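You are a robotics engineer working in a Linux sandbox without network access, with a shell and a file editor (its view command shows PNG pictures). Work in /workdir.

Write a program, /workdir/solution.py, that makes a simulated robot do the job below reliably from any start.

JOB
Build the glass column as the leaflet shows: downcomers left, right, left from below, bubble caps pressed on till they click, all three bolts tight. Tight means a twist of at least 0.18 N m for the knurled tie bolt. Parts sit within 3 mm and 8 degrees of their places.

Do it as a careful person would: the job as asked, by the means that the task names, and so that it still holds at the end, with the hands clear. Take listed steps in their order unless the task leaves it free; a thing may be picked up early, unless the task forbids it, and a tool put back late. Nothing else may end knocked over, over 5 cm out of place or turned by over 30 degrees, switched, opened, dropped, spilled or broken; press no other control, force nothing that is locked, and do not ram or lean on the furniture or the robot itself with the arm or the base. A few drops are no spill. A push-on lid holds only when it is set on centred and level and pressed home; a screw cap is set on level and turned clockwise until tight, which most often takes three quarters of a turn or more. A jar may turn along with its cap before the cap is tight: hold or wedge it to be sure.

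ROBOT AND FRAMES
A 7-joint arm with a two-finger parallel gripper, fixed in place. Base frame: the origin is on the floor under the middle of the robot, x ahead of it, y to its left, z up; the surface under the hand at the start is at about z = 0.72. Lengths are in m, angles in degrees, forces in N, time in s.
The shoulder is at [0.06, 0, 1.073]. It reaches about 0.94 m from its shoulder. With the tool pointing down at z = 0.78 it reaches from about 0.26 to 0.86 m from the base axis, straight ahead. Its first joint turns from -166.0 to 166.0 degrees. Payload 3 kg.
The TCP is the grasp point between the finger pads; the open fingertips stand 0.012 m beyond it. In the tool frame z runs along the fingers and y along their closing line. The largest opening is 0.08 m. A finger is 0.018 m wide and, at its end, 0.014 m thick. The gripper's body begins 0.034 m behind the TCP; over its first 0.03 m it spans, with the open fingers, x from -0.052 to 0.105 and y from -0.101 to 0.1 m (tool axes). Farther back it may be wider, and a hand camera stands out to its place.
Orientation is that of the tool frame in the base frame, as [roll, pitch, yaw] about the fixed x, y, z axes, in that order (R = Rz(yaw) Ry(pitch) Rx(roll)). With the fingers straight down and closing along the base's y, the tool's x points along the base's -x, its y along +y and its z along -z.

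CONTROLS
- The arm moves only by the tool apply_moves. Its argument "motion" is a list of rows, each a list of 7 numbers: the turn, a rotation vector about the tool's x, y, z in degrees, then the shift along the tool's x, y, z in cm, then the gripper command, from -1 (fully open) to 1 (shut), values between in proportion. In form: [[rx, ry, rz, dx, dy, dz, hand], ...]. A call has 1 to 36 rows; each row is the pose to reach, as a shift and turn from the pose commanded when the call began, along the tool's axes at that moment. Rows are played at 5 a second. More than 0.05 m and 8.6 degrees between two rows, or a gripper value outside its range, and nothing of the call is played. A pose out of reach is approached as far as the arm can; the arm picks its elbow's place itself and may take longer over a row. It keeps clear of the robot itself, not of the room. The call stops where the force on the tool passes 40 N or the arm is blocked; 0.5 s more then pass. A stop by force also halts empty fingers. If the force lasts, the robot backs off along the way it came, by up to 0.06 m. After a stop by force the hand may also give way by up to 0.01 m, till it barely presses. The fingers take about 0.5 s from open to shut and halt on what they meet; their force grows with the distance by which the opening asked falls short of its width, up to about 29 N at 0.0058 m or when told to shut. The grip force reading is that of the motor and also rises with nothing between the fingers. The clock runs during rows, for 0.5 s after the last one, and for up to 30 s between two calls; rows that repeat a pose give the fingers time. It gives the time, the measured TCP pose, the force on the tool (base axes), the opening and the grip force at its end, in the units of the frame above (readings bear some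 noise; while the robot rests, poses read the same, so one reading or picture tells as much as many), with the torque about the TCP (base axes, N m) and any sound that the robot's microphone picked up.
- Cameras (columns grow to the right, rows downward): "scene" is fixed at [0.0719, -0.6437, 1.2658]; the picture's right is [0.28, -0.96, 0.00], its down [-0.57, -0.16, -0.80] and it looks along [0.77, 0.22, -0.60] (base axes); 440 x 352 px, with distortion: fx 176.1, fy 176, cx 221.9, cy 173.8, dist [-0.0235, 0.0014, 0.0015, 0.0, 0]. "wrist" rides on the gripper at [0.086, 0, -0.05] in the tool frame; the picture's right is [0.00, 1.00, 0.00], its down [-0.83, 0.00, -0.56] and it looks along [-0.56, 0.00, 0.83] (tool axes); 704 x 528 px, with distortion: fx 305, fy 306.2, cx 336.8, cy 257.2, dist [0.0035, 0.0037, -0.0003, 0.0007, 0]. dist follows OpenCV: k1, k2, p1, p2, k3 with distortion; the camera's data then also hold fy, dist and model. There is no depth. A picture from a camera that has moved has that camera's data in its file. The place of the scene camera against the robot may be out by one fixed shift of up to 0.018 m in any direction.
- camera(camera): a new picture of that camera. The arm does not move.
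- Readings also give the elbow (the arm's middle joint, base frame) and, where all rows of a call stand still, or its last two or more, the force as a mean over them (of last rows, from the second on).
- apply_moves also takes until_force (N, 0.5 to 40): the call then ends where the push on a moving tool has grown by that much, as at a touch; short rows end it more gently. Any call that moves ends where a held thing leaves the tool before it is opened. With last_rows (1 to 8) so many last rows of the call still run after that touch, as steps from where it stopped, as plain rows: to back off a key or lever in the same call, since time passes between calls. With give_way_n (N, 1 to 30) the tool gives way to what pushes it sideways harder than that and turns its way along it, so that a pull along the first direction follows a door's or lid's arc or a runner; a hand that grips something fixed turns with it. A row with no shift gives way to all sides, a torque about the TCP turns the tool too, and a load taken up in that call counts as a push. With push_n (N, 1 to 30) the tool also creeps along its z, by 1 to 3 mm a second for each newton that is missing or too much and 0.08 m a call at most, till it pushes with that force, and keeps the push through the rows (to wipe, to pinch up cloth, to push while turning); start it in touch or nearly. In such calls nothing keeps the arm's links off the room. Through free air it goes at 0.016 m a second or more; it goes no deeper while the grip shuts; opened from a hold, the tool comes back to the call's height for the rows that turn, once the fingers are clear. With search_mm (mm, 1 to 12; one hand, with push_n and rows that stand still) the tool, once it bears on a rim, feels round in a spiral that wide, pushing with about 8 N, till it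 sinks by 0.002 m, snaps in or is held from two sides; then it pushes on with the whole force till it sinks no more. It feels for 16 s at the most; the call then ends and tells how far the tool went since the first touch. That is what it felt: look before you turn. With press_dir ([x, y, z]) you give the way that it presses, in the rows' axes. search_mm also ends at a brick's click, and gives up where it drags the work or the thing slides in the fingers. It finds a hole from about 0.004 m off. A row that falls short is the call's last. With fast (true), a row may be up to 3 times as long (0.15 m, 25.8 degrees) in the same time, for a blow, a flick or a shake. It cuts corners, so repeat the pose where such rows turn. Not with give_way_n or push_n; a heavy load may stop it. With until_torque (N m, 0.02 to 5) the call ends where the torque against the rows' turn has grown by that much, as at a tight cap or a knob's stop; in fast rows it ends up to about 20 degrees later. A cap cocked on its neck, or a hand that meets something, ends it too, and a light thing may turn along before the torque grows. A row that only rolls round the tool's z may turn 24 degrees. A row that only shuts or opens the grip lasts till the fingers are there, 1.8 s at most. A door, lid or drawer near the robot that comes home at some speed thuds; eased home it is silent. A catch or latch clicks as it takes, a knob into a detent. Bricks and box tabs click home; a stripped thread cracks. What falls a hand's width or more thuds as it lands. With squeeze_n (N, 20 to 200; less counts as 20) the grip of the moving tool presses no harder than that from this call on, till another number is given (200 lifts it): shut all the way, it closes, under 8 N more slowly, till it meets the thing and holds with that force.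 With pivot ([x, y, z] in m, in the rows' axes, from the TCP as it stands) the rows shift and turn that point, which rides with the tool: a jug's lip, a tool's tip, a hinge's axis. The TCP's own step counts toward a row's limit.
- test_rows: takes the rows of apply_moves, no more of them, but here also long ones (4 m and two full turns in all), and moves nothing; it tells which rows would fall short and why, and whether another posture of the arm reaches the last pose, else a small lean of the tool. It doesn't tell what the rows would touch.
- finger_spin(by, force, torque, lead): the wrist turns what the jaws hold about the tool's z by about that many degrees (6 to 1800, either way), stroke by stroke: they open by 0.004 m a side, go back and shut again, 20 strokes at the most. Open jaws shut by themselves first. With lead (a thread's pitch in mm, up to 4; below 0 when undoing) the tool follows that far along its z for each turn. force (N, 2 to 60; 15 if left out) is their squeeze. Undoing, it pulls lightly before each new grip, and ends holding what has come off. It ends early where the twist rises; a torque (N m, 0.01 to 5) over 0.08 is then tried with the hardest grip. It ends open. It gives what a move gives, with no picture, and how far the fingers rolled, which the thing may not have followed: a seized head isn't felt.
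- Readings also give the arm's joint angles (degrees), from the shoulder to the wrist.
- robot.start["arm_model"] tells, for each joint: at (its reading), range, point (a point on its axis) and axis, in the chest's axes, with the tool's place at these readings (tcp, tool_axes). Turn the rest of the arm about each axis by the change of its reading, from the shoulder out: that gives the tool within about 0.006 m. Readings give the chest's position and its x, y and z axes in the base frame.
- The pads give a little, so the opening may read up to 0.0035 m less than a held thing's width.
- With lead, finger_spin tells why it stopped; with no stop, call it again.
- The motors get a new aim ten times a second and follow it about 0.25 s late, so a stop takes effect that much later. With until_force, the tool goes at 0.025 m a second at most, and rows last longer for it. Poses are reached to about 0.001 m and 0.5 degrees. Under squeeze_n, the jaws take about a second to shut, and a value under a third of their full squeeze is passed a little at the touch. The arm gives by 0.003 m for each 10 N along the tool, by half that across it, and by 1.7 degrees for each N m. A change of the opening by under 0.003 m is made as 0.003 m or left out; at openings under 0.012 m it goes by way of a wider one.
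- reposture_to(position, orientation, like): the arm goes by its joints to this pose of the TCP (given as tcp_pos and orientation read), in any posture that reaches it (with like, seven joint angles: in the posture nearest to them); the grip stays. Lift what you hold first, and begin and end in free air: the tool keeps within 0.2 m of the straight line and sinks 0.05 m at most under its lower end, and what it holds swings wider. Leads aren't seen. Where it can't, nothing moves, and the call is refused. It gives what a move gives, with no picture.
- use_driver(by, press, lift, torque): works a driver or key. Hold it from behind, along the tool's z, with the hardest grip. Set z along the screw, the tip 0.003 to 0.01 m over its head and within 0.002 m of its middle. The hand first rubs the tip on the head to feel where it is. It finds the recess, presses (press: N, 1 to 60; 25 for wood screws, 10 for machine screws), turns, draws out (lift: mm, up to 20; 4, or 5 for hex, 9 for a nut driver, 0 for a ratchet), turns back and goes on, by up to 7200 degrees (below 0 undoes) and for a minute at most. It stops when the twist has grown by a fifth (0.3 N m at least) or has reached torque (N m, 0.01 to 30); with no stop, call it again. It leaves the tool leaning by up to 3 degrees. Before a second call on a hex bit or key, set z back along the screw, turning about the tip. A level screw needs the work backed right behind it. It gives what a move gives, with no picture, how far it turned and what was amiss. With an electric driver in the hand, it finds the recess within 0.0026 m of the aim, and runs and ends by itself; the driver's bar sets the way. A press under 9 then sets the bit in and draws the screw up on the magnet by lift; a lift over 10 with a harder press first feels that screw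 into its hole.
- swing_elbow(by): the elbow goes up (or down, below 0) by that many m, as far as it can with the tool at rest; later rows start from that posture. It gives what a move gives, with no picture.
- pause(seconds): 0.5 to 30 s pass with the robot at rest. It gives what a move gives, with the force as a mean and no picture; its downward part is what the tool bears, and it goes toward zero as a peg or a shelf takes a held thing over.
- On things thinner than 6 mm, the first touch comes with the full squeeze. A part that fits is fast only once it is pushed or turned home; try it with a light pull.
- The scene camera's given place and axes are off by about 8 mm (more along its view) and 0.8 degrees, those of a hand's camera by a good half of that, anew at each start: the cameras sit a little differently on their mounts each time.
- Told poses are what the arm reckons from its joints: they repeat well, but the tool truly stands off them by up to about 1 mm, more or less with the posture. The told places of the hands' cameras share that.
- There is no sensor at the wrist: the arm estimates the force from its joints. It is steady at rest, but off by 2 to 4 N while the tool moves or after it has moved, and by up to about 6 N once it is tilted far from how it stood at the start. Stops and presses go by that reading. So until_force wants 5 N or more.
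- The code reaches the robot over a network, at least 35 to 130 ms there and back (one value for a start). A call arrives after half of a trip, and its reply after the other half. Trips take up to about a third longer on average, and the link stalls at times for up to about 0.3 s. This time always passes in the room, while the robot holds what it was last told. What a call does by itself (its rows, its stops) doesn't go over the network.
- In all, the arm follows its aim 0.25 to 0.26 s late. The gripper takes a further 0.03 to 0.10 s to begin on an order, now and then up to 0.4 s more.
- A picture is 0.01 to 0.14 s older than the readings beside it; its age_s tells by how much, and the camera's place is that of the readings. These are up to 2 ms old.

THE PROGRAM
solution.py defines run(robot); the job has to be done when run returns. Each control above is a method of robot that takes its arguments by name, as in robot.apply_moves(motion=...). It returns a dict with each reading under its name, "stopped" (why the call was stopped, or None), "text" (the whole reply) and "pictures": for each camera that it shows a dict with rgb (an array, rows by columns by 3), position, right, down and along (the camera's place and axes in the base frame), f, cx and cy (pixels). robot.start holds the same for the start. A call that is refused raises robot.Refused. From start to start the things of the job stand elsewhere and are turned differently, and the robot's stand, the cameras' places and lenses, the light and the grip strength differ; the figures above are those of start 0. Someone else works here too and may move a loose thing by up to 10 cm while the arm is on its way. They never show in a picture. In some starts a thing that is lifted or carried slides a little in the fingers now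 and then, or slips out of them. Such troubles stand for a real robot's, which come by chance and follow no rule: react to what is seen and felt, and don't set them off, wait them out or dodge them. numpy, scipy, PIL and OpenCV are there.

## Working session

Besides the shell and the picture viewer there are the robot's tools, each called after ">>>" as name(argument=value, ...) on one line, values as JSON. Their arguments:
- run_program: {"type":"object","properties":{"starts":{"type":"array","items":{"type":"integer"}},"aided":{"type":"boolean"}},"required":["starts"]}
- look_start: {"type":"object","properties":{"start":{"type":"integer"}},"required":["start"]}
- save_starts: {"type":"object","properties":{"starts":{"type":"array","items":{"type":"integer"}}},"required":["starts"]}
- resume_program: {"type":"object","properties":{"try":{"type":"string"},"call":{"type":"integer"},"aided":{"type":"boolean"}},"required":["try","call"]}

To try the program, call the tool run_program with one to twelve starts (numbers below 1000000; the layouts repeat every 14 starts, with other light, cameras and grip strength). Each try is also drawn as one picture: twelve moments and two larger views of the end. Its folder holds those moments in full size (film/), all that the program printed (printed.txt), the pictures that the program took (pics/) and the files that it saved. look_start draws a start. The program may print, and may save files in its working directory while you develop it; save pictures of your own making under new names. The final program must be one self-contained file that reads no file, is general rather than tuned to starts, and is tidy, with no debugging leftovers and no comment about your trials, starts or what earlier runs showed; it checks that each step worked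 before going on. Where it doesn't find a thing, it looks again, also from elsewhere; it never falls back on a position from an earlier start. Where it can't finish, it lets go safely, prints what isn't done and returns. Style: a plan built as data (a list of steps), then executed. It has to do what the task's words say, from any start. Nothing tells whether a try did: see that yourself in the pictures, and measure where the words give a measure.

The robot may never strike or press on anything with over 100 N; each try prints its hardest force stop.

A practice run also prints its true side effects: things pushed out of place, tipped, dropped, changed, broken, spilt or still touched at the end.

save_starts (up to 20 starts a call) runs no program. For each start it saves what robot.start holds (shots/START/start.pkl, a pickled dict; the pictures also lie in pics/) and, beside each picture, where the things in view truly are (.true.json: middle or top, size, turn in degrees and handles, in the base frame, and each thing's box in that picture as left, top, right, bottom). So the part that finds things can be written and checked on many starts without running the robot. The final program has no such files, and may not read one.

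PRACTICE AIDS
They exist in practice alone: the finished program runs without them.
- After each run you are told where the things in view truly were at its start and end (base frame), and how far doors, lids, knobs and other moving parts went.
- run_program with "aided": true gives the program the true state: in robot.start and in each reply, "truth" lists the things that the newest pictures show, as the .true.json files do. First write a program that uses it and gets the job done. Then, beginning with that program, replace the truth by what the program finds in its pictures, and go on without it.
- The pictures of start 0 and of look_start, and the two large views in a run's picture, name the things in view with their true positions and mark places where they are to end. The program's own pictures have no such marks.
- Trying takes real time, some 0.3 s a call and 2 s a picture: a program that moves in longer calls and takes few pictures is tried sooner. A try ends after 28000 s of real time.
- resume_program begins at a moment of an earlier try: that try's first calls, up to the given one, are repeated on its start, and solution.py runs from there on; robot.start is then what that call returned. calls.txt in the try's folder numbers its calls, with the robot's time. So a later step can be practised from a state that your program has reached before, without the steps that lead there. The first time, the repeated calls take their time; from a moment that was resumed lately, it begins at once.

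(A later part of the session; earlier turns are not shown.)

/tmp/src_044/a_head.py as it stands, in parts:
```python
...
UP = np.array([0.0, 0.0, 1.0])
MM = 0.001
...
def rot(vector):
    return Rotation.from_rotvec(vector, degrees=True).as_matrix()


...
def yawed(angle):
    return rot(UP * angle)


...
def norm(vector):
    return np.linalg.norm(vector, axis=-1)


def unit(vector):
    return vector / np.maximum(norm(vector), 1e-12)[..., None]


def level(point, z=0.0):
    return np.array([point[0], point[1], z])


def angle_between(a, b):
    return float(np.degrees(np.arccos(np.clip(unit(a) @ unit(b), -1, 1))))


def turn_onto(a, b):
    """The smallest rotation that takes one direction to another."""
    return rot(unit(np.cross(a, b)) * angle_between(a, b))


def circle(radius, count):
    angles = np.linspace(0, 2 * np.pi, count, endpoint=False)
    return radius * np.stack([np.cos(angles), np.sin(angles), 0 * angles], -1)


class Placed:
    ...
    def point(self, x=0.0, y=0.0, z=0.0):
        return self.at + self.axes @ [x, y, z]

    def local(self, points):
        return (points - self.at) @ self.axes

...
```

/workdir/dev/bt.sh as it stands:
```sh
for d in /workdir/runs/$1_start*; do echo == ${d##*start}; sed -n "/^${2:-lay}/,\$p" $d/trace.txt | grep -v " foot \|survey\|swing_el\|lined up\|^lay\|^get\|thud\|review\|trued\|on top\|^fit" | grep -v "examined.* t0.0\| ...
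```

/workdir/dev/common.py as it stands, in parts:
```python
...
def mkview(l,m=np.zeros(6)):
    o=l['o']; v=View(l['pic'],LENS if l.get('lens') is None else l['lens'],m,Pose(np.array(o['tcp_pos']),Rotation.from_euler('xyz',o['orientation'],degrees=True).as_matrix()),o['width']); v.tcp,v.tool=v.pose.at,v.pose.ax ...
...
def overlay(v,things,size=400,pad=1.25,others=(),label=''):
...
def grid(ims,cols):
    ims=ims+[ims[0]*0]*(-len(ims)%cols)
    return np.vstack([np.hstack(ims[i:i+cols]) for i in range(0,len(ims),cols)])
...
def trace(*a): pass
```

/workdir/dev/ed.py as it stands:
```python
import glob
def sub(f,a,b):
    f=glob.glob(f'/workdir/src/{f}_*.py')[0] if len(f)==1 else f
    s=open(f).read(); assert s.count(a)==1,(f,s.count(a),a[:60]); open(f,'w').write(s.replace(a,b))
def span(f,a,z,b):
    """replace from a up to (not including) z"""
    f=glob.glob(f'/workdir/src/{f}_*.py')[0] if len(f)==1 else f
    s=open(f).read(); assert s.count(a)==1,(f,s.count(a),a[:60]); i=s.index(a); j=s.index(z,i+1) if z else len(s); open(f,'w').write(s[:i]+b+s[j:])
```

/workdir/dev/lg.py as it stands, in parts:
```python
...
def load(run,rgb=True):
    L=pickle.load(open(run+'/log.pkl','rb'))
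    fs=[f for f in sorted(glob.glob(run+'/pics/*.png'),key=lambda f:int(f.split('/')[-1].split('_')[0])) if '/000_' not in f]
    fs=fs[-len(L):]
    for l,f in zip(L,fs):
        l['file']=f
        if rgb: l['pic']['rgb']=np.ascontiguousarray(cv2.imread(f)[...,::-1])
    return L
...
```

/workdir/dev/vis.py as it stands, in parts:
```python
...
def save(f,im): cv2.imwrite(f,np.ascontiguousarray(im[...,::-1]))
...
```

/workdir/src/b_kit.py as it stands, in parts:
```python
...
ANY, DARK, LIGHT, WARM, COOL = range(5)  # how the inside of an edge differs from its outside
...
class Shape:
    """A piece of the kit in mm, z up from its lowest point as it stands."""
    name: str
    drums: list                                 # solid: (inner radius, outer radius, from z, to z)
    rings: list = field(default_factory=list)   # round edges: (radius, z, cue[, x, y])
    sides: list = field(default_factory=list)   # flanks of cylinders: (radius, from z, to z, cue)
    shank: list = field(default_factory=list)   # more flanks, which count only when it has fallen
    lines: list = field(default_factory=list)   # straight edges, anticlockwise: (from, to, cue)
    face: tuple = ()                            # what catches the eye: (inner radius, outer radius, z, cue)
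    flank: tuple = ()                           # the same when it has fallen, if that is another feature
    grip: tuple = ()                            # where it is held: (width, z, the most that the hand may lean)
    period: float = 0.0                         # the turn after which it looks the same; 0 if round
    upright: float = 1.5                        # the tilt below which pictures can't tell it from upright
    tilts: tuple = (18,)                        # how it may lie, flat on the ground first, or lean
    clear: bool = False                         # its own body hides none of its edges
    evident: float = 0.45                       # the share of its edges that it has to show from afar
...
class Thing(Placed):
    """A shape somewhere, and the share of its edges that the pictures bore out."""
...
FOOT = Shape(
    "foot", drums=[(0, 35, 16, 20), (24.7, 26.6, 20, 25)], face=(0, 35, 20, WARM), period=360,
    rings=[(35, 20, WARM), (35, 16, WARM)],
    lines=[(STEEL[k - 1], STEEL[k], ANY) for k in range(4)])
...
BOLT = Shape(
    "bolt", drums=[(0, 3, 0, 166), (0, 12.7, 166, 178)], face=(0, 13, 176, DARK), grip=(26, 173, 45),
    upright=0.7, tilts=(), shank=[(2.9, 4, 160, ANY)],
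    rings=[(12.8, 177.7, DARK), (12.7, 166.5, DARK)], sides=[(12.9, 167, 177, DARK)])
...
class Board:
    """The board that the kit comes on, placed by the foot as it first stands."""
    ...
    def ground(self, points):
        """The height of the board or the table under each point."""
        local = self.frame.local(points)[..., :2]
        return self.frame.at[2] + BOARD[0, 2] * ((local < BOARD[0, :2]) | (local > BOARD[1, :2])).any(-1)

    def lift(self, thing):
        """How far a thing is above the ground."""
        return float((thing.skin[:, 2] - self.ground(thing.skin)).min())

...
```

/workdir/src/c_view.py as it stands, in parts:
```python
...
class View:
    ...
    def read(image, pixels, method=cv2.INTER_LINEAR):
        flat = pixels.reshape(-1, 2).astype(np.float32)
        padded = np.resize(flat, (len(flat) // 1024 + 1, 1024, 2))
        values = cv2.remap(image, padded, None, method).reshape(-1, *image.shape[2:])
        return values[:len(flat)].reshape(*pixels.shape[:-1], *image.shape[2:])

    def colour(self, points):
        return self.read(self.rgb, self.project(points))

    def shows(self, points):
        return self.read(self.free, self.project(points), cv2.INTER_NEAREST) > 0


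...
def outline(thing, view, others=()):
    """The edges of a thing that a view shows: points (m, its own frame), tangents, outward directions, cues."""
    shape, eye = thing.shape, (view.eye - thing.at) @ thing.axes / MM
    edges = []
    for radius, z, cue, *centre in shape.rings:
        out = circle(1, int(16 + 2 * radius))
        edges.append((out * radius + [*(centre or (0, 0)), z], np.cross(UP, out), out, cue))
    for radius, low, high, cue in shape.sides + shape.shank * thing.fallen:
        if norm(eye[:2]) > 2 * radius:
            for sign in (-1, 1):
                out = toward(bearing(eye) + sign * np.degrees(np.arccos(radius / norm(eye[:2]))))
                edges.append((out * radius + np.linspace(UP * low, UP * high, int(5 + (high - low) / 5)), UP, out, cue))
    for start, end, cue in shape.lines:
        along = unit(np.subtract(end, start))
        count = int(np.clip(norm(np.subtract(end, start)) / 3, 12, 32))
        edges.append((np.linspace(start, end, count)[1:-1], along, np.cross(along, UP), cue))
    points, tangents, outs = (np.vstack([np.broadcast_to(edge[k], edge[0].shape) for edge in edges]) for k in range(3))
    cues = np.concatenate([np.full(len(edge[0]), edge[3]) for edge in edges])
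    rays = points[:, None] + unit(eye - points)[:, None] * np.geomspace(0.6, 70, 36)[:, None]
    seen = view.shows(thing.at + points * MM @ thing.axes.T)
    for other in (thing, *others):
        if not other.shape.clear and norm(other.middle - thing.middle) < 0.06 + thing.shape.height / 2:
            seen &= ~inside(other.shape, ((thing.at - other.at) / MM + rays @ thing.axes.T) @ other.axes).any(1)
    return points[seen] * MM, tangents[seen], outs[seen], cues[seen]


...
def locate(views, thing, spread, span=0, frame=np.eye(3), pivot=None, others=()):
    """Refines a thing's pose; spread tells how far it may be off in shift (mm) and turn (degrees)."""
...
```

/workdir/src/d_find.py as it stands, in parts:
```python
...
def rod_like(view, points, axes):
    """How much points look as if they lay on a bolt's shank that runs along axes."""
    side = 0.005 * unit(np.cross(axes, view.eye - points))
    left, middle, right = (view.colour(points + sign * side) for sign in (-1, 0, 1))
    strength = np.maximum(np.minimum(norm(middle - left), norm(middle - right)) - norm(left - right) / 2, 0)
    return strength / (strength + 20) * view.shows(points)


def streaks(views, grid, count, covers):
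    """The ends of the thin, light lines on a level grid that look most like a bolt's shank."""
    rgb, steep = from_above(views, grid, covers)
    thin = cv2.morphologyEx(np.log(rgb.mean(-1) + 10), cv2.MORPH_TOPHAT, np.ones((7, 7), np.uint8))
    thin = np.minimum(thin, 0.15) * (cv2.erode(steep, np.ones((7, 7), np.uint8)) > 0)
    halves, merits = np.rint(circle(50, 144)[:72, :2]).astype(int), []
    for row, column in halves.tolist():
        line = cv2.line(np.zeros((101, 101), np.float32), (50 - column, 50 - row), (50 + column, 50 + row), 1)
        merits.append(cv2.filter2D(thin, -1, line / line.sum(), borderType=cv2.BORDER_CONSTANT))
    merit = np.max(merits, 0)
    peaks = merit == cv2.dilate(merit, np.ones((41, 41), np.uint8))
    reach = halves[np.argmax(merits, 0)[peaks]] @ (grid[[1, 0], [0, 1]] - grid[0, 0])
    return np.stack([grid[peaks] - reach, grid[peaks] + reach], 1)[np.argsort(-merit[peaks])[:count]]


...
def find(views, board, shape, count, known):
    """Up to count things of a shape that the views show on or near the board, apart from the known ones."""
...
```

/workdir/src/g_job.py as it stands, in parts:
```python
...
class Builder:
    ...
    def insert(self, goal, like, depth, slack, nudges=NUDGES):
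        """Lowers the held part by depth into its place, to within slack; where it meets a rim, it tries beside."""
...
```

```bash
cd /workdir; sh dev/bt.sh 052 lay 60; sed -n 150,202p src/d_find.py
```

```text
== 1
74 114s way 8.24 h99 l-32 h69 l55|78 136s examined  s63 t87.0 err[1.0,-1.6,1.3] T87|78 136s way 7.04 h99 l-32 h69 l55|83 143s in hand  s79 t86.9 err[-0.2,-1.6,1.7] T87|87 151s lowered [ 0.24 -0.39 21.02] [-0.4  0.5  2.7]|91 155s lowered [-0.17 -0.76 20.92] [-1.7 -0.7  1.9]|95 162s lowered [ 0.25 -0.02 -1.08] [-0.5 -0.2  1.4]|101 169s examined  s83 t1.2 err[1.7,-169.3,0.3] T0|  GOT|133 218s way 8.34 h76 l-32 h76 l55|137 237s examined  s74 t89.0 err[0.2,2.8,-2.4] T87|137 237s way 9.28 h-105 l-1 h-45 l-3|143 252s in hand  s48 t89.2 err[0.7,3.5,-3.3] T87|147 260s lowered [ 0.7  -1.37  4.28] [ 0. -1.  2.]|152 267s lowered [ 0.5  -0.77  4.78] [0.4 1.2 3. ]|157 274s lowered [ 0.72 -0.79  3.89] [0.6 0.6 2.2]|159 277s way 6.92 h135 l-32 h76 l55|164 287s examined  s51 t86.2 err[-75.2,13.4,-80.4] T0|164 287s way 9.84 h136 l-31 h76 l55|176 307s lowered [-0.51 -0.48 22.74] [ -0.8  -0.2 -17.3]|182 314s lowered [-0.29 -0.19 22.54] [ 0.6 -0.3  1.2]|187 320s lowered [ 0.36 -0.47 22.44] [-0.6 -0.4  1.5]|191 324s lowered [-0.15 -0.95 22.74] [0.6 1.3 0.7]|195 328s lowered [ 0.42 -1.51 22.44] [ 0.6 -0.5 -0.1]|201 336s lowered [-0.02  0.14 22.44] [-1.2  1.5  1.9]|205 340s lowered [ 0.14  0.07 22.44] [0.3 0.7 1.4]|209 344s lowered [ 0.33 -0.43 22.44] [ 0.3 -0.2  0.2]|214 350s lowered [ 0.29 -0.5  22.44] [-0.6  0.4  1.6]|219 356s lowered [ 0.43  0.49 22.24] [-0.1  0.1  0.5]|223 360s lowered [-0.16  0.25 22.34] [1.  1.  2.1]|227 364s lowered [ 0.2  -0.17 22.54] [-0.8 -0.1  2. ]|232 370s lowered [ 0.66 -0.44 22.44] [-1.2  0.3  1.1]|237 376s lowered [ 0.51 -0.42 22.34] [0.3 0.  0.6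]|243 383s lowered [ 0.47 -0.09 22.34] [-0.2 -0.2  2.3]|247 388s lowered [-0.15 -0.52 22.14] [0.2 0.3 0.6]|252 394s lowered [ 0.02 -0.74 22.34] [-1.1  0.3  0.6]|258 401s lowered [ 0.72 -0.39 22.24] [-0.4  2.   0.9]|262 405s lowered [ 0.19 -0.45 22.14] [-0.4  0.1  1.2]|268 412s lowered [ 0.18 -0.01 22.24] [ 0.3 -0.5  0.7]|274 420s lowered [ 0.05 -0.48 22.24] [0.3 0.3 1.8]|  the bolt does not go into its place|279 432s lowered [-0.72  0.19  6.2 ] [-1.   1.   3.2]|283 437s lowered [-0.12  0.29  6.3 ] [ 0.2 -0.4  1.1]|287 443s lowered [ 0.17 -0.15  6.5 ] [0.1 1.4 1.1]|291 448s lowered [0.38 0.32 6.4 ] [-2.8  0.2  1.7]|  the bolt does not go into its place|  GOT|the column is built|
== 13
74 112s way 8.36 h60 l-4 h-90 l-3|78 135s examined  s69 t86.0 err[-211.6,214.1,-93.7] T0|78 135s way 10.78 h-120 l-26 h-0 l60|88 159s lowered [ 0.06 -0.44 -1.  ] [ 0.5 -1.7 -0.4]|94 166s examined  s84 t0.9 err[-118.9,-120.8,0.7] T0|  GOT|129 218s way 6.86 h-41 l4 h-90 l-3|133 238s examined  s27 t94.1 err[-631.5,-8.6,-98.7] T0|  the bolt is no longer where it was|157 273s way 7.92 h-140 l-33 h-6 l55|161 292s examined  s86 t86.2 err[-281.2,166.1,-101.7] T0|  the bolt is no longer where it was|not done: get|
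== 2
75 117s way 10.57 h58 l-6 h-45 l-3|79 137s examined  s56 t82.8 err[-266.4,159.1,-98.3] T0|  the bolt is no longer where it was|  the hand can't get at the bolt|not done: get, lay, get|
== 6
74 114s way 5.27 h-95 l-27 h-5 l55|78 134s examined  s69 t81.8 err[-228.0,192.4,-89.2] T0|78 134s way 5.67 h-95 l-27 h-5 l55|89 153s lowered [ 0.23 -0.61 22.68] [-0.3  0.2  2.3]|95 161s lowered [ 0.99  0.38 -1.02] [ 2.8 -0.6 -0.7]|97 164s way 2.57 h-45 l20 h-60 l20|101 170s examined  s77 t1.0 err[-60.5,-61.0,0.2] T0|101 170s way 2.66 h-105 l19 h-90 l20|  GOT|  the hand can't get at the bolt|  the hand can't get at the bolt|not done: get|
            fit = locate(views, fit, [3, 3, 8, 3, 3, 0], span, fit.axes, fit.middle, others)
        fits.append(fit)
    return max(fits, key=lambda fit: fit.score)


def find(views, board, shape, count, known):
    """Up to count things of a shape that the views show on or near the board, apart from the known ones."""
    own = board.holders_of.get(shape, [])
    foreign = [holder for holder in board.holders if holder not in own]
    others, found = board.holders + known, []
    covers = [board.leaflet] + [thing.skin for thing in known + foreign if not thing.shape.clear]
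    tall = [cover for cover in covers if cover[:, 2].min() > board.frame.at[2] + LOW]

    def vacant(point):
        return norm(point[:2]) < FAR and all(norm((point - thing.middle)[:2]) > thing.shape.radius + 0.003
                                             for thing in known + found + foreign)

    def showing(face):
        return spots(views, board.grid(CELL, 0.13) + UP * face[2] * MM, face, 3 * count + 4, covers)

    def worth_a_look(places):
        return [(spot, near) for spot in places if vacant(spot) and (near := views_of(views, spot, 3, tall))]

    def accept(things):
        for thing in sorted(things, key=lambda thing: -thing.score):
            least = min(shape.evident, 0.48) if thing.fallen else shape.evident
            if len(found) < count and thing.score > least and -0.006 < board.lift(thing) < LOW and vacant(thing.middle):
                found.append(thing.settled(max(shape.upright, 8)) or thing)

    places = [holder.point(z=shape.face[2] * MM) for holder in own]
    if shape is not BOLT:  # a bolt stands nowhere but in a holder
        places = showing(shape.face) + places
    accept([standing_at(near, shape, spot, others) for spot, near in worth_a_look(places)])
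    if len(found) < count and shape is BOLT:
        lines = chain(*(streaks(views, board.grid(CELL, 0.18) + UP * z, 2, covers) for z in (0.002, 0.02)))
        accept([bolt_along(near, ends, others) for ends in lines if (near := views_of(views, ends.mean(0), 4, tall))])
    elif len(found) < count:
        places = worth_a_look(places)[:6] + (worth_a_look(showing(shape.flank))[:3] if shape.flank else [])
        accept([tilted_at(near, board, shape, spot, tilt, others) for spot, near in places for tilt in shape.tilts])
    return found


def find_foot(view):
    """The foot as one view shows it, with its front toward the robot, or None."""
    x, y = np.meshgrid(np.arange(0, 1.0, CELL), np.arange(-0.9, 0.9, CELL))
    grid = np.stack([x, y, 0 * x + TABLE - BOARD[0, 2] + FOOT.face[2] * MM], -1)
    feet = [standing_at([view], FOOT, spot) for spot in spots([view], grid, FOOT.face, 8)]
    foot = max(feet, key=lambda foot: foot.score, default=None)
    if foot and foot.score > FOOT.evident:
        return replace(foot, axes=yawed(bearing(foot.at) + wrap(foot.yaw - bearing(foot.at), 180)))
    return None
```

```bash
cd /workdir; ls runs/052_start2 runs/052_start2/pics | tr '\n' ' ' | cut -c1-600; echo; grep -n "mount\|examined\|survey" runs/052_start2/trace.txt | cut -c1-260; cat dev/hook.py | head -70; cat dev/common.py | head -30; sed -n 50,112p src/d_find.py
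```

```text
runs/052_start2: calls.txt cps.pkl film film.png log.pkl moves.pkl pics printed.txt solution.py trace.txt  runs/052_start2/pics: 000_scene.json 000_scene.png 000_wrist.json 000_wrist.png 001_wrist.json 001_wrist.png 006_wrist.json 006_wrist.png 009_wrist.json 009_wrist.png 011_wrist.json 011_wrist.png 015_wrist.json 015_wrist.png 017_wrist.json 017_wrist.png 021_wrist.json 021_wrist.png 023_wrist.json 023_wrist.png 026_wrist.json 026_wrist.png 030_wrist.json 030_wrist.png 032_wrist.json 032_wrist.png 035_wrist.json 035_wrist.png 037_wrist.json 037_wrist.png 039_wrist.json 039_wrist.png 043_wri

3:    . 14 22s mount [ 0.49  0.12 -1.96  0.   -0.12 -0.01] foot[530.3,-374.4,732.1] s88 t0.0; [-0.06  0.39  0.07]
7:    . 37 52s survey 18 flan[283.0,-614.8,740.4] s91 t0.0 err[-5.6,21.3,1.3] T0 y75/-135; plat[678.2,-282.7,740.4] s63 t0.0 err[-0.7,-0.1,1.3] T0 y-135/-135; plat[615.0,-219.0,741.2] s63 t0.0 err[0.1,-0.4,2.1] T0 y-142/45; plat[742.0,-346.3,739.8] s60 t0.0 er
10:    . 41 66s examined bolt[389.0,-700.0,732.3] s78 t0.0 err[-120.0,-120.4,0.2] T0 y-0/-135;
20:    . 75 117s survey 18 flan[283.0,-614.6,739.7] s87 t0.0 err[-5.6,21.5,0.6] T0 y75/-135; plat[614.5,-218.6,740.1] s55 t0.0 err[-0.4,0.0,1.0] T0 y46/45; plat[744.3,-344.1,734.2] s43 t0.0 err[2.4,1.5,-4.9] T0 y15/45; plat[679.6,-279.8,735.3] s43 t0.0 err[0.7
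22:    . 79 137s examined bolt[289.9,-346.0,711.6] s56 t82.8 err[-266.4,159.1,-98.3] T0 y-28/-135;
27:    . 102 168s survey 18 flan[282.9,-614.8,740.0] s87 t0.0 err[-5.7,21.4,0.9] T0 y75/-135; plat[679.0,-283.5,739.0] s65 t0.0 err[0.1,-0.9,-0.1] T0 y-135/-135; plat[614.5,-218.7,739.7] s63 t0.0 err[-0.4,-0.1,0.7] T0 y45/45; plat[744.4,-343.2,733.7] s43 t0.0 


# ================= development aids
import pickle, base64, time
np.set_printoptions(suppress=True,precision=2,linewidth=250)
_K={'stopped','text','time_s','tcp_pos','orientation','wrist_force','moment','width','finger_force','joint angles','elbow','chest position','chest axes','pictures','truth',"joints allow a turn about the tool's z of",'mean force','arm_model','stops so far'}
class Spy:
    def __init__(s,r):
        global SPY; SPY=s; s.r=r; s.Refused=r.Refused; s.log=[]; s.n=0; s.moves=[]; s.off=np.zeros(3); s.cps={}
        s.start=r.start if 'tcp_pos' in r.start else r.pause(seconds=.5); s.n+='tcp_pos' not in r.start
        s.o=s.start; s.truth=r.start.get('truth') or []; s.b=None
    def apply_moves(s,**k):
        s.n+=1; o=s.o=s.r.apply_moves(**k)
        s.moves.append((s.n,k,{a:b for a,b in o.items() if a not in('pictures','truth','text')}))
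        x={a:b for a,b in o.items() if a not in _K and not a.startswith('stopped in')}
        if (o['stopped'] and 'asked' not in o['stopped']) or (x and x!={'heard':'snap'}): print('   ! call',s.n,o['stopped'],x,o['tcp_pos'],o['wrist_force'],o['width'])
        return o
    def camera(s,**k):
        s.n+=1; o=s.r.camera(**k); s.truth=o.get('truth') or []; h=s.b and s.b.held
        s.log.append(dict(name='%d'%s.n,n=s.n,pic={a:b for a,b in o['pictures']['wrist'].items() if a!='rgb'},truth=s.truth,o={a:b for a,b in s.o.items() if a not in('pictures','truth')},mount=s.b and s.b.arm.mount,lens=s.b.arm.lens,held=h and _pack(h),off=s.off))
        pickle.dump(s.log,open('log.pkl','wb')); return o
    def __getattr__(s,n):
        def f(**k):
            s.n+=1; p=s.o; o=s.o=getattr(s.r,n)(**k); print('    .',s.n,'0s',n,p['joint angles'][2],o['joint angles'][2],(np.array(o['tcp_pos'])-p['tcp_pos'])*1000,wrap(np.array(o['orientation'])-p['orientation']),p['width'],o['width'],o['stopped']); return o
        return f
def _fmt(x):
    if isinstance(x,Thing):
        t='%s%s s%d t%.1f'%(x.shape.name[:4],(x.at*1000).round(1).tolist(),x.score*100,x.tilt)
        c=x.middle+(x.axes[:,0]*{'flange':.013,'foot':.005}.get(x.shape.name,0))-SPY.off
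        T=[q for q in SPY.truth if x.shape.name in q['name']]
        if T:
            q=min(T,key=lambda q:norm(c-q['centre'])); t+=' err%s T%d'%(((c-q['centre'])*1000).round(1).tolist(),q['tilt'])
            if x.shape.period or x.shape is BOLT: t+=' y%.0f/%.0f'%(x.yaw,q['yaw'])
        return t.replace(', ',',')+';'
    if isinstance(x,Pose): return 'h%.0f l%.0f'%(wrap(bearing(x.axes[:,1])-90),np.degrees(np.arcsin(-x.axes[2,0])))
    return '%.2f'%x if isinstance(x,float) else str(x)
def trace(*a):
    if a[0]=='mount':
        SPY.off=min((a[2].at-level(p,.732) for p in [[.64,.11]]+[yawed(-45)@[.64,y,0] for y in(.16,.11,.01)]),key=norm); a+=(SPY.off*1000,)
    if SPY.log: SPY.log[-1]['name']+=' '+a[0]
    print('    .',SPY.n,'%.0fs'%SPY.o['time_s'],*map(_fmt,a))
def _pack(t): return (t.shape.name,t.at,t.axes,t.score)
def _unpack(p): return Thing(globals()[p[0].upper()],*p[1:])
def checkpoint(b,plan):
    extra={k:pickle.loads(pickle.dumps(v)) for k,v in vars(b).items() if k not in('arm','board','built','loose','held','taken_from')}
    SPY.cps[SPY.n]=dict(n=SPY.n,left=len(plan),next=plan and plan[0][0],mount=b.arm.mount,lens=b.arm.lens,off=SPY.off,opening=b.arm.opening,board=_pack(b.board.frame),built={k:_pack(t) for k,t in b.built.items()},loose=[_pack(t) for t in b.loose],extra=extra)
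    pickle.dump(SPY.cps,open('cps.pkl','wb')); pickle.dump(SPY.moves,open('moves.pkl','wb')); pickle.dump(SPY.log,open('log.pkl','wb'))
def resumed(b,plan):
    SPY.b=b
    if RESUME:
        c=min(pickle.loads(base64.b64decode(RESUME)),key=lambda c:norm(b.arm.pose.at-c.get('tcp',0))); SPY.n+=c['n']; SPY.off=c['off']
        b.arm.mount=c['mount']; b.arm.lens=c['lens']; b.arm.opening=c['opening']; b.board=Board(_unpack(c['board'])); b.built={k:_unpack(t) for k,t in c['built'].items()}; b.loose=[_unpack(t) for t in c['loose']]; vars(b).update(c['extra'])
        plan=plan[[p[0] for p in plan].index(c['next']):]
    return plan[:STEPS]
_run=run
def run(robot):
    import sys,traceback
    out=sys.stdout; sys.stdout=open('trace.txt','w',buffering=1)
    try: _run(robot)
    except Exception: traceback.print_exc(file=sys.stdout)
    finally:
        sys.stdout.close(); sys.stdout=out; pickle.dump(SPY.moves,open('moves.pkl','wb'))
        L=open('trace.txt').read().splitlines()
        print(' |'.join([l[1:100] for l in L[:-1] if l.startswith('  ') and l.strip() and not l.startswith('    .') and not 'call' in l][-24:]+[L[-1][:40]]))
import glob,pickle,os,sys,json
import numpy as np
for f in sorted(glob.glob('/workdir/src/[a-y]_*.py')): exec(compile(open(f).read(),f,'exec'))
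from lg import load
from vis import save
np.set_printoptions(suppress=True,precision=2,linewidth=200)
LENS=np.array([.086,0,-.05])
def mkview(l,m=np.zeros(6)):
    o=l['o']; v=View(l['pic'],LENS if l.get('lens') is None else l['lens'],m,Pose(np.array(o['tcp_pos']),Rotation.from_euler('xyz',o['orientation'],degrees=True).as_matrix()),o['width']); v.tcp,v.tool=v.pose.at,v.pose.axes; v.l=l; return v
def kit_of(s):
    s%=14
    if s in(0,13): return level(yawed(-45)@[.64,.16,0],.732),-45
    if s==2: return level(yawed(-45)@[.64,.11,0],.732),-45
    if s in(6,8,9): return level(yawed(-45)@[.64,.01,0],.732),-45
    return np.array([.64,.11,.732]),0
def startno(r): return int(r.rstrip('/').split('start')[-1])
def overlay(v,things,size=400,pad=1.25,others=(),label=''):
    uv=[];cu=[]
    for t in things:
        P,T,O,C=outline(t,v,others); uv.append(v.project(t.at+P@t.axes.T)); cu.append(C)
    uv=np.vstack(uv); cu=np.concatenate(cu)
    if len(uv)==0: return np.zeros((size,size,3),np.uint8)
    c=(uv.min(0)+uv.max(0))/2; h=max(22,(uv.max(0)-uv.min(0)).max()/2*pad); s=size/2/h
    M=np.array([[-s,0,size/2+s*c[0]],[0,-s,size/2+s*c[1]]])
    im=cv2.warpAffine(v.picture['rgb'],M,(size,size),flags=cv2.INTER_CUBIC)
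    for p,k in zip(uv@M[:,:2].T+M[:,2],cu): cv2.circle(im,(int(p[0]*16),int(p[1]*16)),20,[(0,255,0),(0,80,255),(255,255,0),(255,0,0),(0,255,255)][k],-1,cv2.LINE_AA,4)
    cv2.putText(im,label,(3,14),0,.45,(255,0,255)); return im
def grid(ims,cols):
    ims=ims+[ims[0]*0]*(-len(ims)%cols)
    return np.vstack([np.hstack(ims[i:i+cols]) for i in range(0,len(ims),cols)])
    steep = [steepness(view, point + circle(0.012, 6), covers).min() for view in views]
    return [views[k] for k in np.argsort(steep)[::-1][:count] if steep[k] > 0]


def recognise(views, thing, others=()):
    """Fits a rough guess to the views: across the first one, then along its line of sight, then freely."""
    thing = locate(views[:1], thing, [5, 5, 0, 0, 0, 0], 6 + thing.shape.radius / MM / 4, others=others)
    if len(views) > 1:
        sight = unit(views[0].eye - thing.middle)
        directions = np.array([sight, 0.1 * unit(np.cross(sight, views[1].eye - thing.middle))])
        thing = thing.shifted(best_shift(views, thing, directions, 18, others) * MM @ directions)
    for _ in range(2):
        thing = locate(views, thing, [5, 5, 5, 3, 3, 3], pivot=thing.middle, others=others)
    return thing


def slots(views, cap):
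    """How clearly the views show twelve dark slots around a cap's open end."""
    out, total = circle(1, 96), 0
    points = cap.at + (9.9 * out + np.linspace(UP, 6 * UP, 6)[:, None]) * MM @ cap.axes.T
    for view in views:
        facing = np.maximum((unit(view.eye - points) @ cap.axes * out).sum(-1), 0) * view.shows(points)
        lightness = np.log(view.colour(points).mean(-1) + 10)
        total += np.mean(facing * (lightness - np.roll(lightness, 4, 1)) * (out @ [1, 1j, 0]) ** 12)
    return abs(total) / len(views)


def right_way_round(views, cap, others):
    """A cap standing, upside down or lying, as its slots tell: its outline is much the same each way."""
    fits = [cap]
    for tilt, angle in [(0, 0), (180, 0), *product((90, 155), range(0, 360, 30))]:
        guess = cap.turned(yawed(angle) @ rot([0, tilt, 0]) @ cap.axes.T, cap.middle)
        for span in (3, 0):
            guess = locate(views, guess, [3, 3, 2.5, 2, 2, 10], span, pivot=guess.middle, others=others)
        fits.append(guess)
    return max(fits, key=lambda fit: fit.score + 12 * slots(views, fit) - 0.05 * fit.fallen)


def plain(shape):
    """A shape without the edges that depend on how it is turned."""
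    return replace(shape, rings=[ring for ring in shape.rings if not ring[3:]], lines=[])


def standing_at(views, shape, spot, others=()):
    guess = locate(views[:1], Thing(plain(shape), spot - UP * shape.face[2] * MM), [5, 5, 0, 0, 0, 0], 8, others=others)
    guess = replace(guess, shape=shape)
    return recognise(views, best_turn(views[:1], guess, 2), others) if guess.score > 0.2 else guess


def tilted_at(views, board, shape, spot, tilt, others=()):
    """The best fit of a tilted thing that has one of its ends where the first view sees a spot."""
    sight, guesses = spot - views[0].eye, []
    for angle, share in product(range(0, 360, 20 if tilt < 180 else 360), (0.3, 0.75)):
        guess = Thing(plain(shape), spot, yawed(angle) @ rot([0, tilt, 0]))
        for _ in range(2):
            end = guess.point(z=share * shape.height)
            guess = guess.shifted(spot + sight * (end - spot)[2] / sight[2] - end)
            guess = guess.raised(-board.lift(guess))
        guesses.append(locate(views[:2], guess, [5, 5, 3, 3, 3, 8], 25, pivot=guess.middle, others=others))
    fit = replace(recognise(views, max(guesses, key=lambda guess: guess.score), others), shape=shape)
    return recognise(views, best_turn(views, fit, 3), others) if shape is FLANGE else fit
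```

```bash
cd /workdir/dev; cat > /tmp/e2.py <<'EOF'
import sys; sys.path.insert(0,'/workdir/dev')
from ed import sub,span
sub('d','def bolt_along(views, ends, others=()):','''def resting(board, bolt):
    """A lying bolt with its tip and its knob on the ground."""
    tip, knob = (level(end, board.ground(end + circle(radius, 8)).min() + radius)
                 for end, radius in ((bolt.at, 0.003), (bolt.point(z=0.166), BOLT.radius)))
    return Thing(BOLT, tip, turn_onto(UP, knob - tip))


def bolt_along(views, board, ends, others=()):''')
span('d','''    for way in (axis, -axis):
        fit = Thing(BOLT''','    return max(fits','''    for way in (axis, -axis):
        fit = Thing(BOLT, middle - 0.083 * way, turn_onto(UP, way))
        for span in (12, 0):
            fit = locate(views, fit, [3, 3, 8, 3, 3, 0], span, fit.axes, fit.middle, others)
        fits.append(fit)
        for span in (12, 0):
            fit = locate(views, resting(board, fit), [5, 5, 1, 0, 0, 3], span, pivot=fit.middle, others=others)
        fits.append(fit)
''')
sub('d','bolt_along(near, ends, others)','bolt_along(near, board, ends, others)')
EOF
python /tmp/e2.py; cat lg.py; cat > t_b3.py <<'EOF'
from common import *
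import re,common
ims=[]
for r in sorted(glob.glob('/workdir/runs/05[12]_start*')):
    L=load(r); tr=open(r+'/trace.txt').read().splitlines(); c=list(pickle.load(open(r+'/cps.pkl','rb')).values())[0]
    B=Board(Thing(FOOT,*c['board'][1:]))
    for l in tr:
        m=re.match(r' +\. (\d+) \d+s examined bolt\[(.*?)\] s(\d+) t([\d.]+).* y(-?\d+)',l)
        if not m or float(m[4])<40: continue
        k=[i for i,x in enumerate(L) if x['n']==int(m[1])][0]; vs=[mkview(x,c['mount']) for x in L[k-1:k+1]]
        at=np.array(eval(m[2]))*MM; t=float(m[4])
        g=max((Thing(BOLT,at,yawed(a)@rot([0,t,0])) for a in np.arange(0,360,.5)),key=lambda g:sum(rod_like(v,np.linspace(g.at,g.point(z=.16),20),g.axes[:,2]).sum() for v in vs))
        D=[]; lo=common.locate
        def f(*a,**k): D.append(lo(*a,**k)); return D[-1]
        common.locate=f; s=bolt_along(vs[::-1],B,np.array([g.point(z=.03),g.point(z=.13)]),B.holders); common.locate=lo
        print(r[-11:],m[1],'was',m[3],t,'| now %d %.1f lift %.1f'%(s.score*100,s.tilt,B.lift(s)*1000),[(int(d.score*100),round(d.tilt,1)) for d in D[1::2]])
        ims+=[overlay(v,[s],300,1.1,label=r[-11:]+' '+m[1]) for v in vs]
save('/tmp/o.png',grid(ims,6)) if 0 else cv2.imwrite('/tmp/o.png',grid(ims,6)[...,::-1])
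EOF
python t_b3.py
```

```text
import pickle,glob,sys,cv2,numpy as np
def load(run,rgb=True):
    L=pickle.load(open(run+'/log.pkl','rb'))
    fs=[f for f in sorted(glob.glob(run+'/pics/*.png'),key=lambda f:int(f.split('/')[-1].split('_')[0])) if '/000_' not in f]
    fs=fs[-len(L):]
    for l,f in zip(L,fs):
        l['file']=f
        if rgb: l['pic']['rgb']=np.ascontiguousarray(cv2.imread(f)[...,::-1])
    return L
if __name__=='__main__':
    print(' '.join(l['file'] for l in load(sys.argv[1],0) if any(k in l['name'] for k in sys.argv[2:])))
/051_start1 78 was 84 85.9 | now 71 83.0 lift -10.7 [(71, 83.0), (56, 86.7), (36, 96.4), (26, 86.7)]
/051_start1 136 was 0 89.3 | now 58 86.7 lift -0.6 [(55, 87.5), (58, 86.7), (30, 91.6), (26, 86.7)]
051_start13 79 was 62 84.0 | now 37 86.7 lift -0.7 [(37, 89.5), (37, 86.7), (28, 93.0), (26, 86.7)]
051_start13 189 was 100 85.8 | now 58 87.8 lift -0.7 [(58, 87.8), (57, 86.7), (39, 94.9), (33, 86.7)]
/051_start2 185 was 71 86.1 | now 55 87.2 lift -2.0 [(55, 87.2), (55, 86.7), (29, 94.9), (24, 86.7)]
/052_start1 78 was 63 87.0 | now 63 86.7 lift -0.7 [(56, 84.8), (63, 86.7), (38, 94.4), (31, 86.7)]
/052_start1 137 was 74 89.0 | now 67 85.2 lift -6.1 [(67, 85.2), (64, 86.7), (35, 96.5), (37, 86.7)]
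/052_start1 164 was 51 86.2 | now 62 86.6 lift 0.2 [(36, 79.6), (62, 86.6), (33, 94.8), (37, 86.7)]
052_start13 78 was 69 86.0 | now 61 86.7 lift 0.5 [(55, 86.7), (61, 86.7), (35, 93.9), (28, 86.7)]
052_start13 133 was 27 94.1 | now 66 86.7 lift -0.7 [(35, 96.5), (66, 86.7), (38, 84.2), (42, 86.7)]
052_start13 161 was 86 86.2 | now 63 86.7 lift 0.2 [(62, 87.2), (63, 86.7), (30, 91.2), (25, 86.7)]
/052_start2 79 was 56 82.8 | now 60 86.7 lift -1.8 [(58, 86.6), (60, 86.7), (34, 93.6), (31, 86.7)]
/052_start6 78 was 69 81.8 | now 60 84.9 lift -5.5 [(60, 84.9), (49, 86.7), (37, 91.6), (32, 90.8)]
```

View /tmp/o.png

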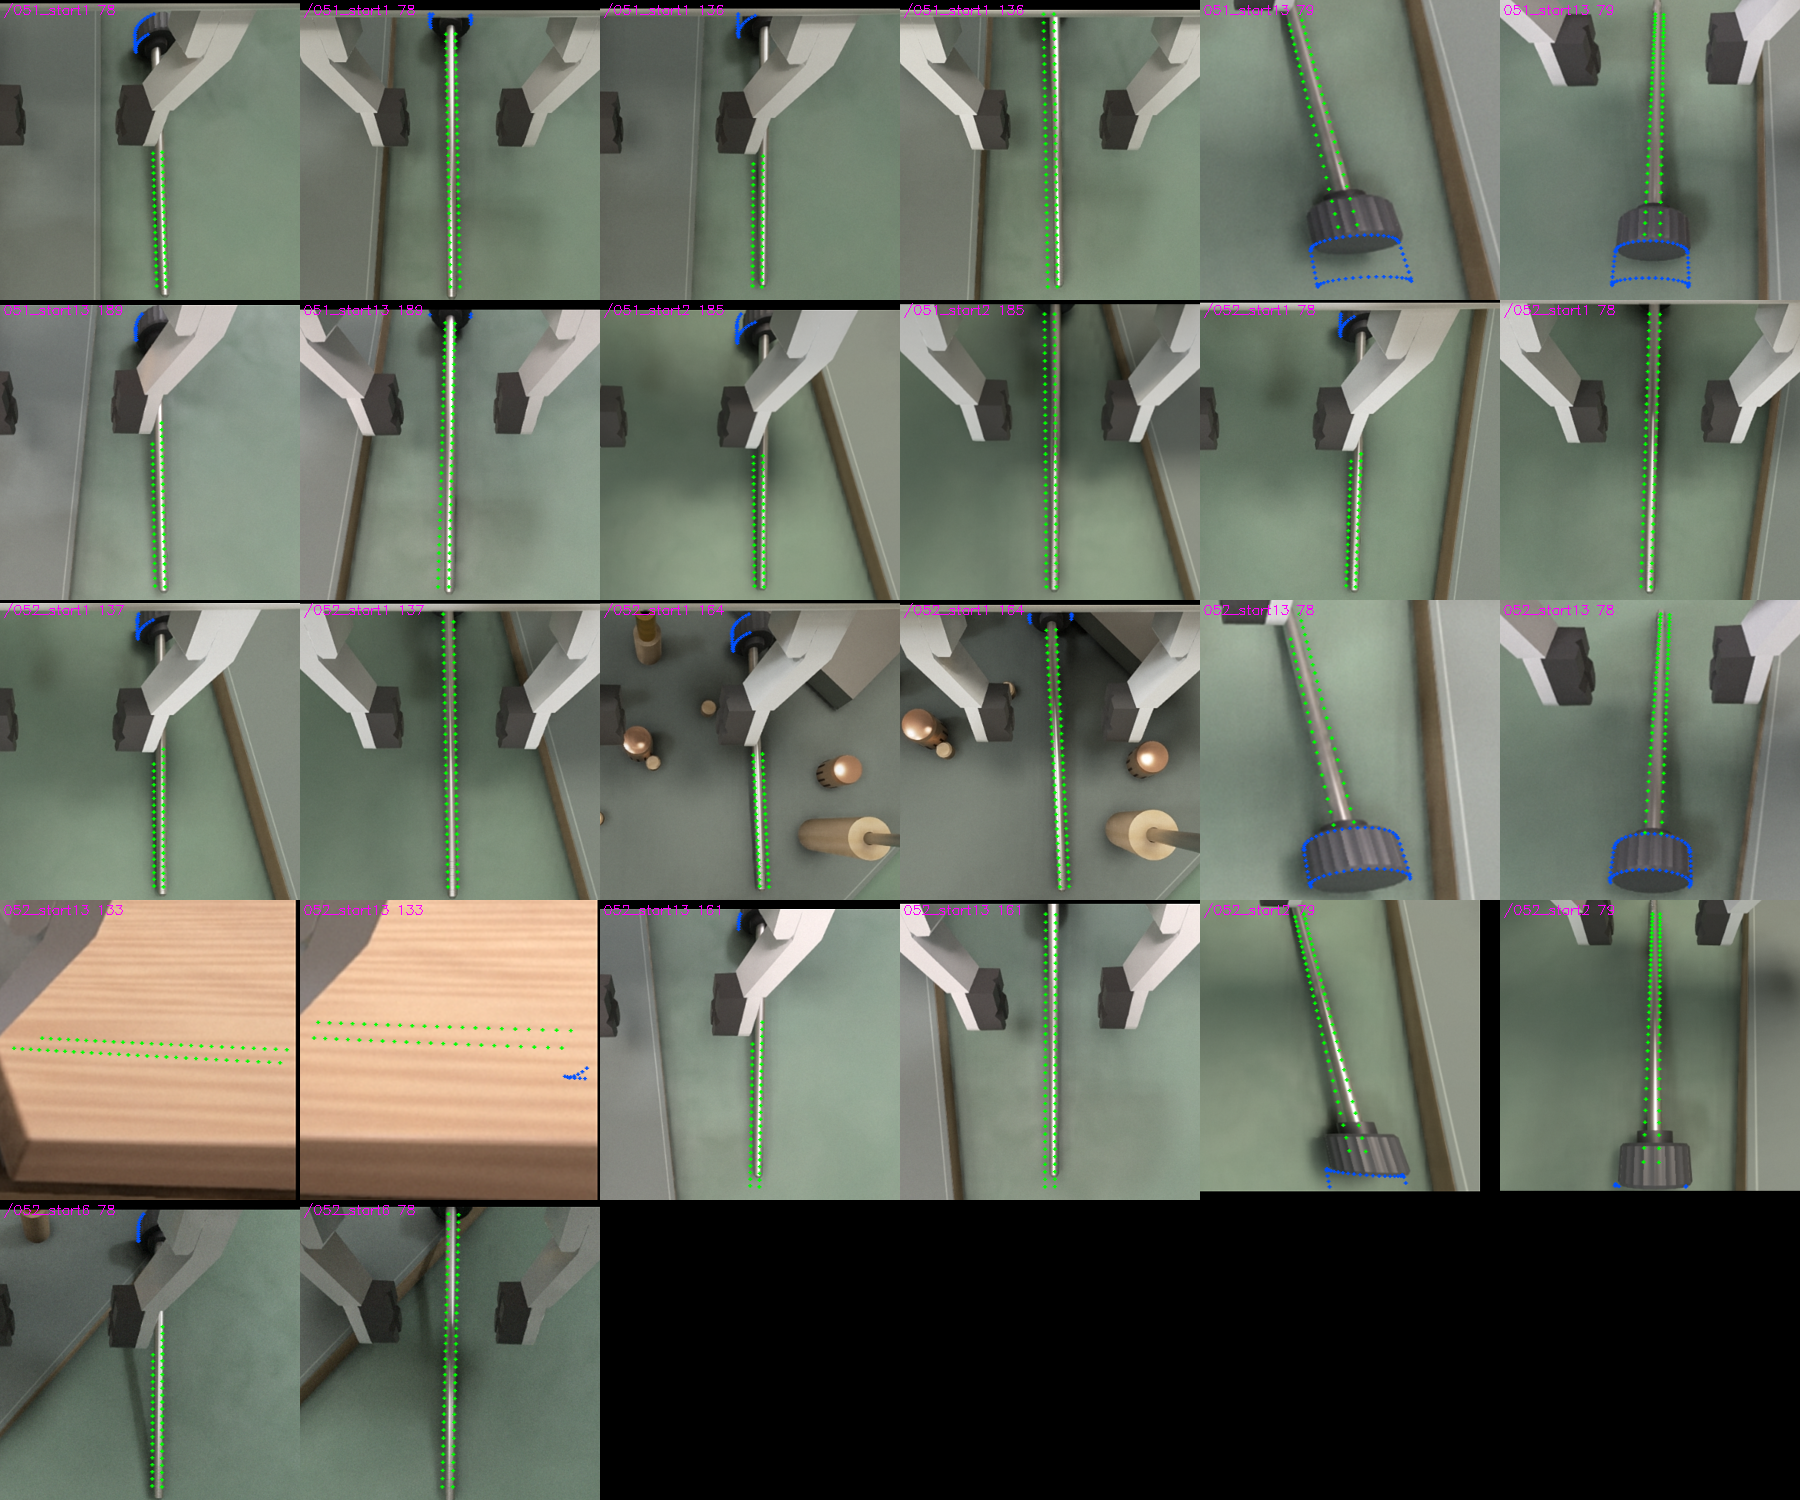

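```bash
cd /workdir/dev; python - <<'EOF'
import pickle
M=pickle.load(open('/workdir/runs/052_start1/moves.pkl','rb'))
print([(n,o['width']) for n,k,o in M if 80<=n<=90 or 43<=n<=47])
EOF
cp t_b3.py t_b4.py; sed -i 's/^ims=\[\]/ims=[]; R=float(sys.argv[1]); BOLT.shank[0]=(R,4,158,eval(sys.argv[2])); BOLT.drums[0]=(0,R,0,166)/; s/print(r\[-11:\].*/print([(int(d.score*100),round(d.tilt,1)) for d in D[1:4:2]][0],int(D[3].score*100),"%.0f"%(B.lift(D[1])*1000),end=" | ")/' t_b4.py
for a in "2.0 ANY" "2.0 DARK" "2.0 WARM" "2.4 ANY" "2.4 DARK" "2.4 WARM"; do (python t_b4.py $a > "/tmp/b4_${a// /_}.txt" 2>&1 &) ; done; sleep 30; tail -n 3 /tmp/b4_*
```

```text
[(43, 0.0252), (44, 0.0252), (46, 0.0252), (47, 0.0252), (80, 0.0159), (81, 0.0051), (82, 0.0051), (84, 0.0051), (86, 0.0051), (87, 0.0051), (88, 0.0051), (90, 0.0051)]
==> /tmp/b4_2.0_ANY.txt <==

==> /tmp/b4_2.0_DARK.txt <==

==> /tmp/b4_2.0_WARM.txt <==

==> /tmp/b4_2.4_ANY.txt <==

==> /tmp/b4_2.4_DARK.txt <==

==> /tmp/b4_2.4_WARM.txt <==
```

```bash
sleep 10; tail -n 3 /tmp/b4_*; nproc
```

```text
==> /tmp/b4_2.0_ANY.txt <==

==> /tmp/b4_2.0_DARK.txt <==

==> /tmp/b4_2.0_WARM.txt <==

==> /tmp/b4_2.4_ANY.txt <==

==> /tmp/b4_2.4_DARK.txt <==

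==> /tmp/b4_2.4_WARM.txt <==
2
```

```bash
while pgrep -f t_b4.py >/dev/null && [ $((i+=1)) -lt 40 ]; do sleep 2; done; tail -n 3 /tmp/b4_*
```

```text
==> /tmp/b4_2.0_ANY.txt <==
(65, 81.9) 57 -11 | (67, 85.7) 74 -5 | (37, 90.0) 42 -12 | (72, 86.7) 72 0 | (66, 87.1) 68 -1 | (47, 81.8) 51 -12 | (72, 85.0) 54 -5 | (55, 79.7) 50 -10 | (57, 89.2) 69 -9 | (28, 96.8) 50 -25 | (77, 86.6) 78 0 | (57, 86.2) 60 -11 | (59, 86.9) 50 -8 | 
==> /tmp/b4_2.0_DARK.txt <==
(62, 81.9) 38 -14 | (44, 81.4) 54 -9 | (34, 89.3) 41 -8 | (66, 87.3) 50 2 | (54, 89.0) 50 -6 | (43, 82.5) 50 -19 | (61, 87.7) 67 -9 | (47, 79.3) 51 -7 | (47, 87.4) 42 -13 | (12, 97.5) 61 -28 | (64, 83.7) 67 -1 | (35, 82.6) 47 -19 | (33, 89.5) 28 -2 | 
==> /tmp/b4_2.0_WARM.txt <==
(29, 77.1) 22 -17 | (32, 84.6) 34 -6 | (12, 89.6) 39 -13 | (30, 87.2) 30 -1 | (36, 86.7) 36 1 | (17, 80.3) 28 -9 | (32, 81.6) 33 -7 | (21, 82.4) 23 -4 | (24, 91.0) 36 -12 | (4, 95.7) 5 -25 | (23, 84.6) 22 0 | (19, 86.5) 21 -10 | (20, 82.6) 15 1 | 
==> /tmp/b4_2.4_ANY.txt <==
(55, 81.6) 51 -12 | (60, 85.2) 58 -6 | (34, 89.5) 54 -9 | (63, 86.9) 61 0 | (77, 84.8) 67 -5 | (59, 86.1) 54 8 | (78, 87.7) 71 -4 | (43, 78.2) 64 -15 | (54, 88.0) 68 -9 | (34, 96.8) 41 -25 | (51, 87.3) 59 -2 | (54, 85.2) 78 -14 | (52, 86.9) 56 -8 | 
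==> /tmp/b4_2.4_DARK.txt <==
(50, 80.8) 40 -17 | (40, 83.5) 59 -9 | (41, 86.0) 33 -4 | (59, 86.2) 59 2 | (48, 85.0) 45 -5 | (38, 83.1) 60 -15 | (57, 86.4) 57 -7 | (49, 78.9) 45 -8 | (40, 87.0) 42 -13 | (18, 96.2) 56 -24 | (67, 85.9) 73 -0 | (38, 86.4) 43 -5 | (37, 86.6) 28 -9 | 
==> /tmp/b4_2.4_WARM.txt <==
(37, 83.4) 36 -10 | (29, 84.3) 37 -8 | (12, 89.5) 41 -13 | (26, 90.6) 27 -9 | (40, 87.1) 42 -1 | (21, 81.3) 27 -9 | (44, 87.6) 37 -3 | (25, 85.0) 26 -1 | (26, 87.2) 36 -9 | (4, 95.7) 5 -25 | (14, 85.9) 20 2 | (15, 85.1) 20 -11 | (22, 82.1) 13 0 | 
```

```bash
cd /workdir/dev; cat > /tmp/e3.py <<'EOF'
import sys; sys.path.insert(0,'/workdir/dev')
from ed import sub,span
sub('b','''    shank: list = field(default_factory=list)   # more flanks, which count only when it has fallen
''','')
sub('b',' shank=[(2.9, 4, 160, ANY)],','')
sub('c',' + shape.shank * thing.fallen','')
span('d','    side = 0.005 * unit(np.cross(axes','\n\ndef streaks','''    side = unit(np.cross(axes, view.eye - points)) * MM
    left, *across, right = (view.colour(points + offset * side) for offset in (-4, -1.5, 0, 1.5, 4))
    strength = np.maximum(np.minimum(norm(across - left), norm(across - right)) - norm(left - right) / 2, 0)
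    return (strength / (strength + 10)).mean(0) * view.shows(points)
''')
span('d','def resting(board, bolt):','def find(views','''def shank_near(views, ends):
    """The middle and the direction of the shank that the first view sees near the line between two ends."""
    side = unit(np.cross(ends[1] - ends[0], UP))
    for step in np.array([1.5, 0.7, 0.3]) * MM:
        tries = [[end + (unit(views[0].eye - end) * 3 * rise + side * aside) * step
                  for rise, aside in product(range(-5, 6), range(-3, 4))] for end in ends]
        first, last = np.transpose(list(product(*tries)), (1, 0, 2))
        best = sum(rod_like(view, np.linspace(first, last, 16), last - first) for view in views).sum(0).argmax()
        ends = first[best], last[best]
    middle, axis, along = np.mean(ends, 0), unit(ends[1] - ends[0]), np.arange(-163, 164) * MM
    profile = np.max([rod_like(view, middle + along[:, None] * axis, axis) for view in views], 0)
    return middle + axis * along[np.convolve(profile, np.ones(165), "same").argmax()], axis


def bolt_along(views, board, ends, others=()):
    """The best fit of a lying bolt whose shank the first view sees between two ends."""
    middle, axis = shank_near(views, ends)
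    fits = []
    for way, slide in product((axis, -axis), np.arange(-15, 16, 5) * MM):
        fit = Thing(BOLT, middle - (0.083 + slide) * way, turn_onto(UP, way))
        tip, knob = (level(end, board.ground(end + circle(radius, 8)).min() + radius)
                     for end, radius in ((fit.at, 0.003), (fit.point(z=0.166), BOLT.radius)))
        if max(norm(tip - fit.at), norm(knob - fit.point(z=0.166))) < SNAP:  # both of its ends rest on the ground
            fit = Thing(BOLT, tip, turn_onto(UP, knob - tip))
        fits.append(locate(views, fit, [0.3, 0.3, 5, 0.1, 0.1, 0], frame=fit.axes, pivot=fit.middle, others=others))
    return max(fits, key=lambda fit: fit.score)


''')
EOF
python /tmp/e3.py; python - <<'EOF'
s=open('t_b3.py').read()
i=s.index("        D=[]; lo"); j=s.index("        ims+=")
s=s[:i]+'''        E=np.array([g.point(z=.01),g.point(z=.15)]); mid,ax=shank_near(vs[::-1],E); common.SNAP=.005
        s=bolt_along(vs[::-1],B,E,B.holders)
        print(r[-11:],m[1],'was',m[3],t,'| shank %.1f z%.1f'%(angle_between(ax,UP),mid[2]*1000),'| now %d %.1f lift %.1f'%(s.score*100,s.tilt,B.lift(s)*1000),(g.local(s.at)*1000).round(1))
'''+s[j:]
open('t_b3.py','w').write(s)
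EOF
time python t_b3.py
```

```text
/051_start1 78 was 84 85.9 | shank 84.6 z727.2 | now 77 86.7 lift 0.0 [-1.7  7.8  0.4]
/051_start1 136 was 0 89.3 | shank 86.3 z728.9 | now 42 86.7 lift 0.1 [10.1 -4.1 -3.4]
051_start13 79 was 62 84.0 | shank 88.6 z718.3 | now 21 88.6 lift -14.1 [ -1.1  -2.1 -19.5]
051_start13 189 was 100 85.8 | shank 86.3 z713.3 | now 43 86.3 lift -17.5 [15.2  1.1  2.2]
/051_start2 185 was 71 86.1 | shank 89.7 z713.8 | now 44 89.7 lift -17.8 [ 8.3  4.8 11.3]
/052_start1 78 was 63 87.0 | shank 86.6 z713.3 | now 43 86.6 lift -15.1 [17.2  1.7 10.6]
/052_start1 137 was 74 89.0 | shank 85.2 z714.9 | now 40 85.2 lift -16.1 [17.1 -3.  -3. ]
/052_start1 164 was 51 86.2 | shank 80.0 z741.1 | now 21 80.0 lift -8.3 [  7.   -2.8 -15.3]
052_start13 78 was 69 86.0 | shank 88.9 z719.0 | now 23 88.9 lift -13.4 [ 4.8  1.5 -4.5]
052_start13 133 was 27 94.1 | shank 98.4 z718.7 | now 31 98.5 lift -28.7 [ -5.3 -18.5  55.1]
052_start13 161 was 86 86.2 | shank 82.8 z724.3 | now 25 82.8 lift -11.0 [  0.4  -0.5 -17. ]
/052_start2 79 was 56 82.8 | shank 90.2 z715.2 | now 38 90.2 lift -17.9 [-4.  -0.3 -0.5]
/052_start6 78 was 69 81.8 | shank 79.2 z733.8 | now 20 79.2 lift -6.3 [ -0.1   0.  -18.6]
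real	0m21.441s
user	0m21.290s
sys	0m0.308s
```

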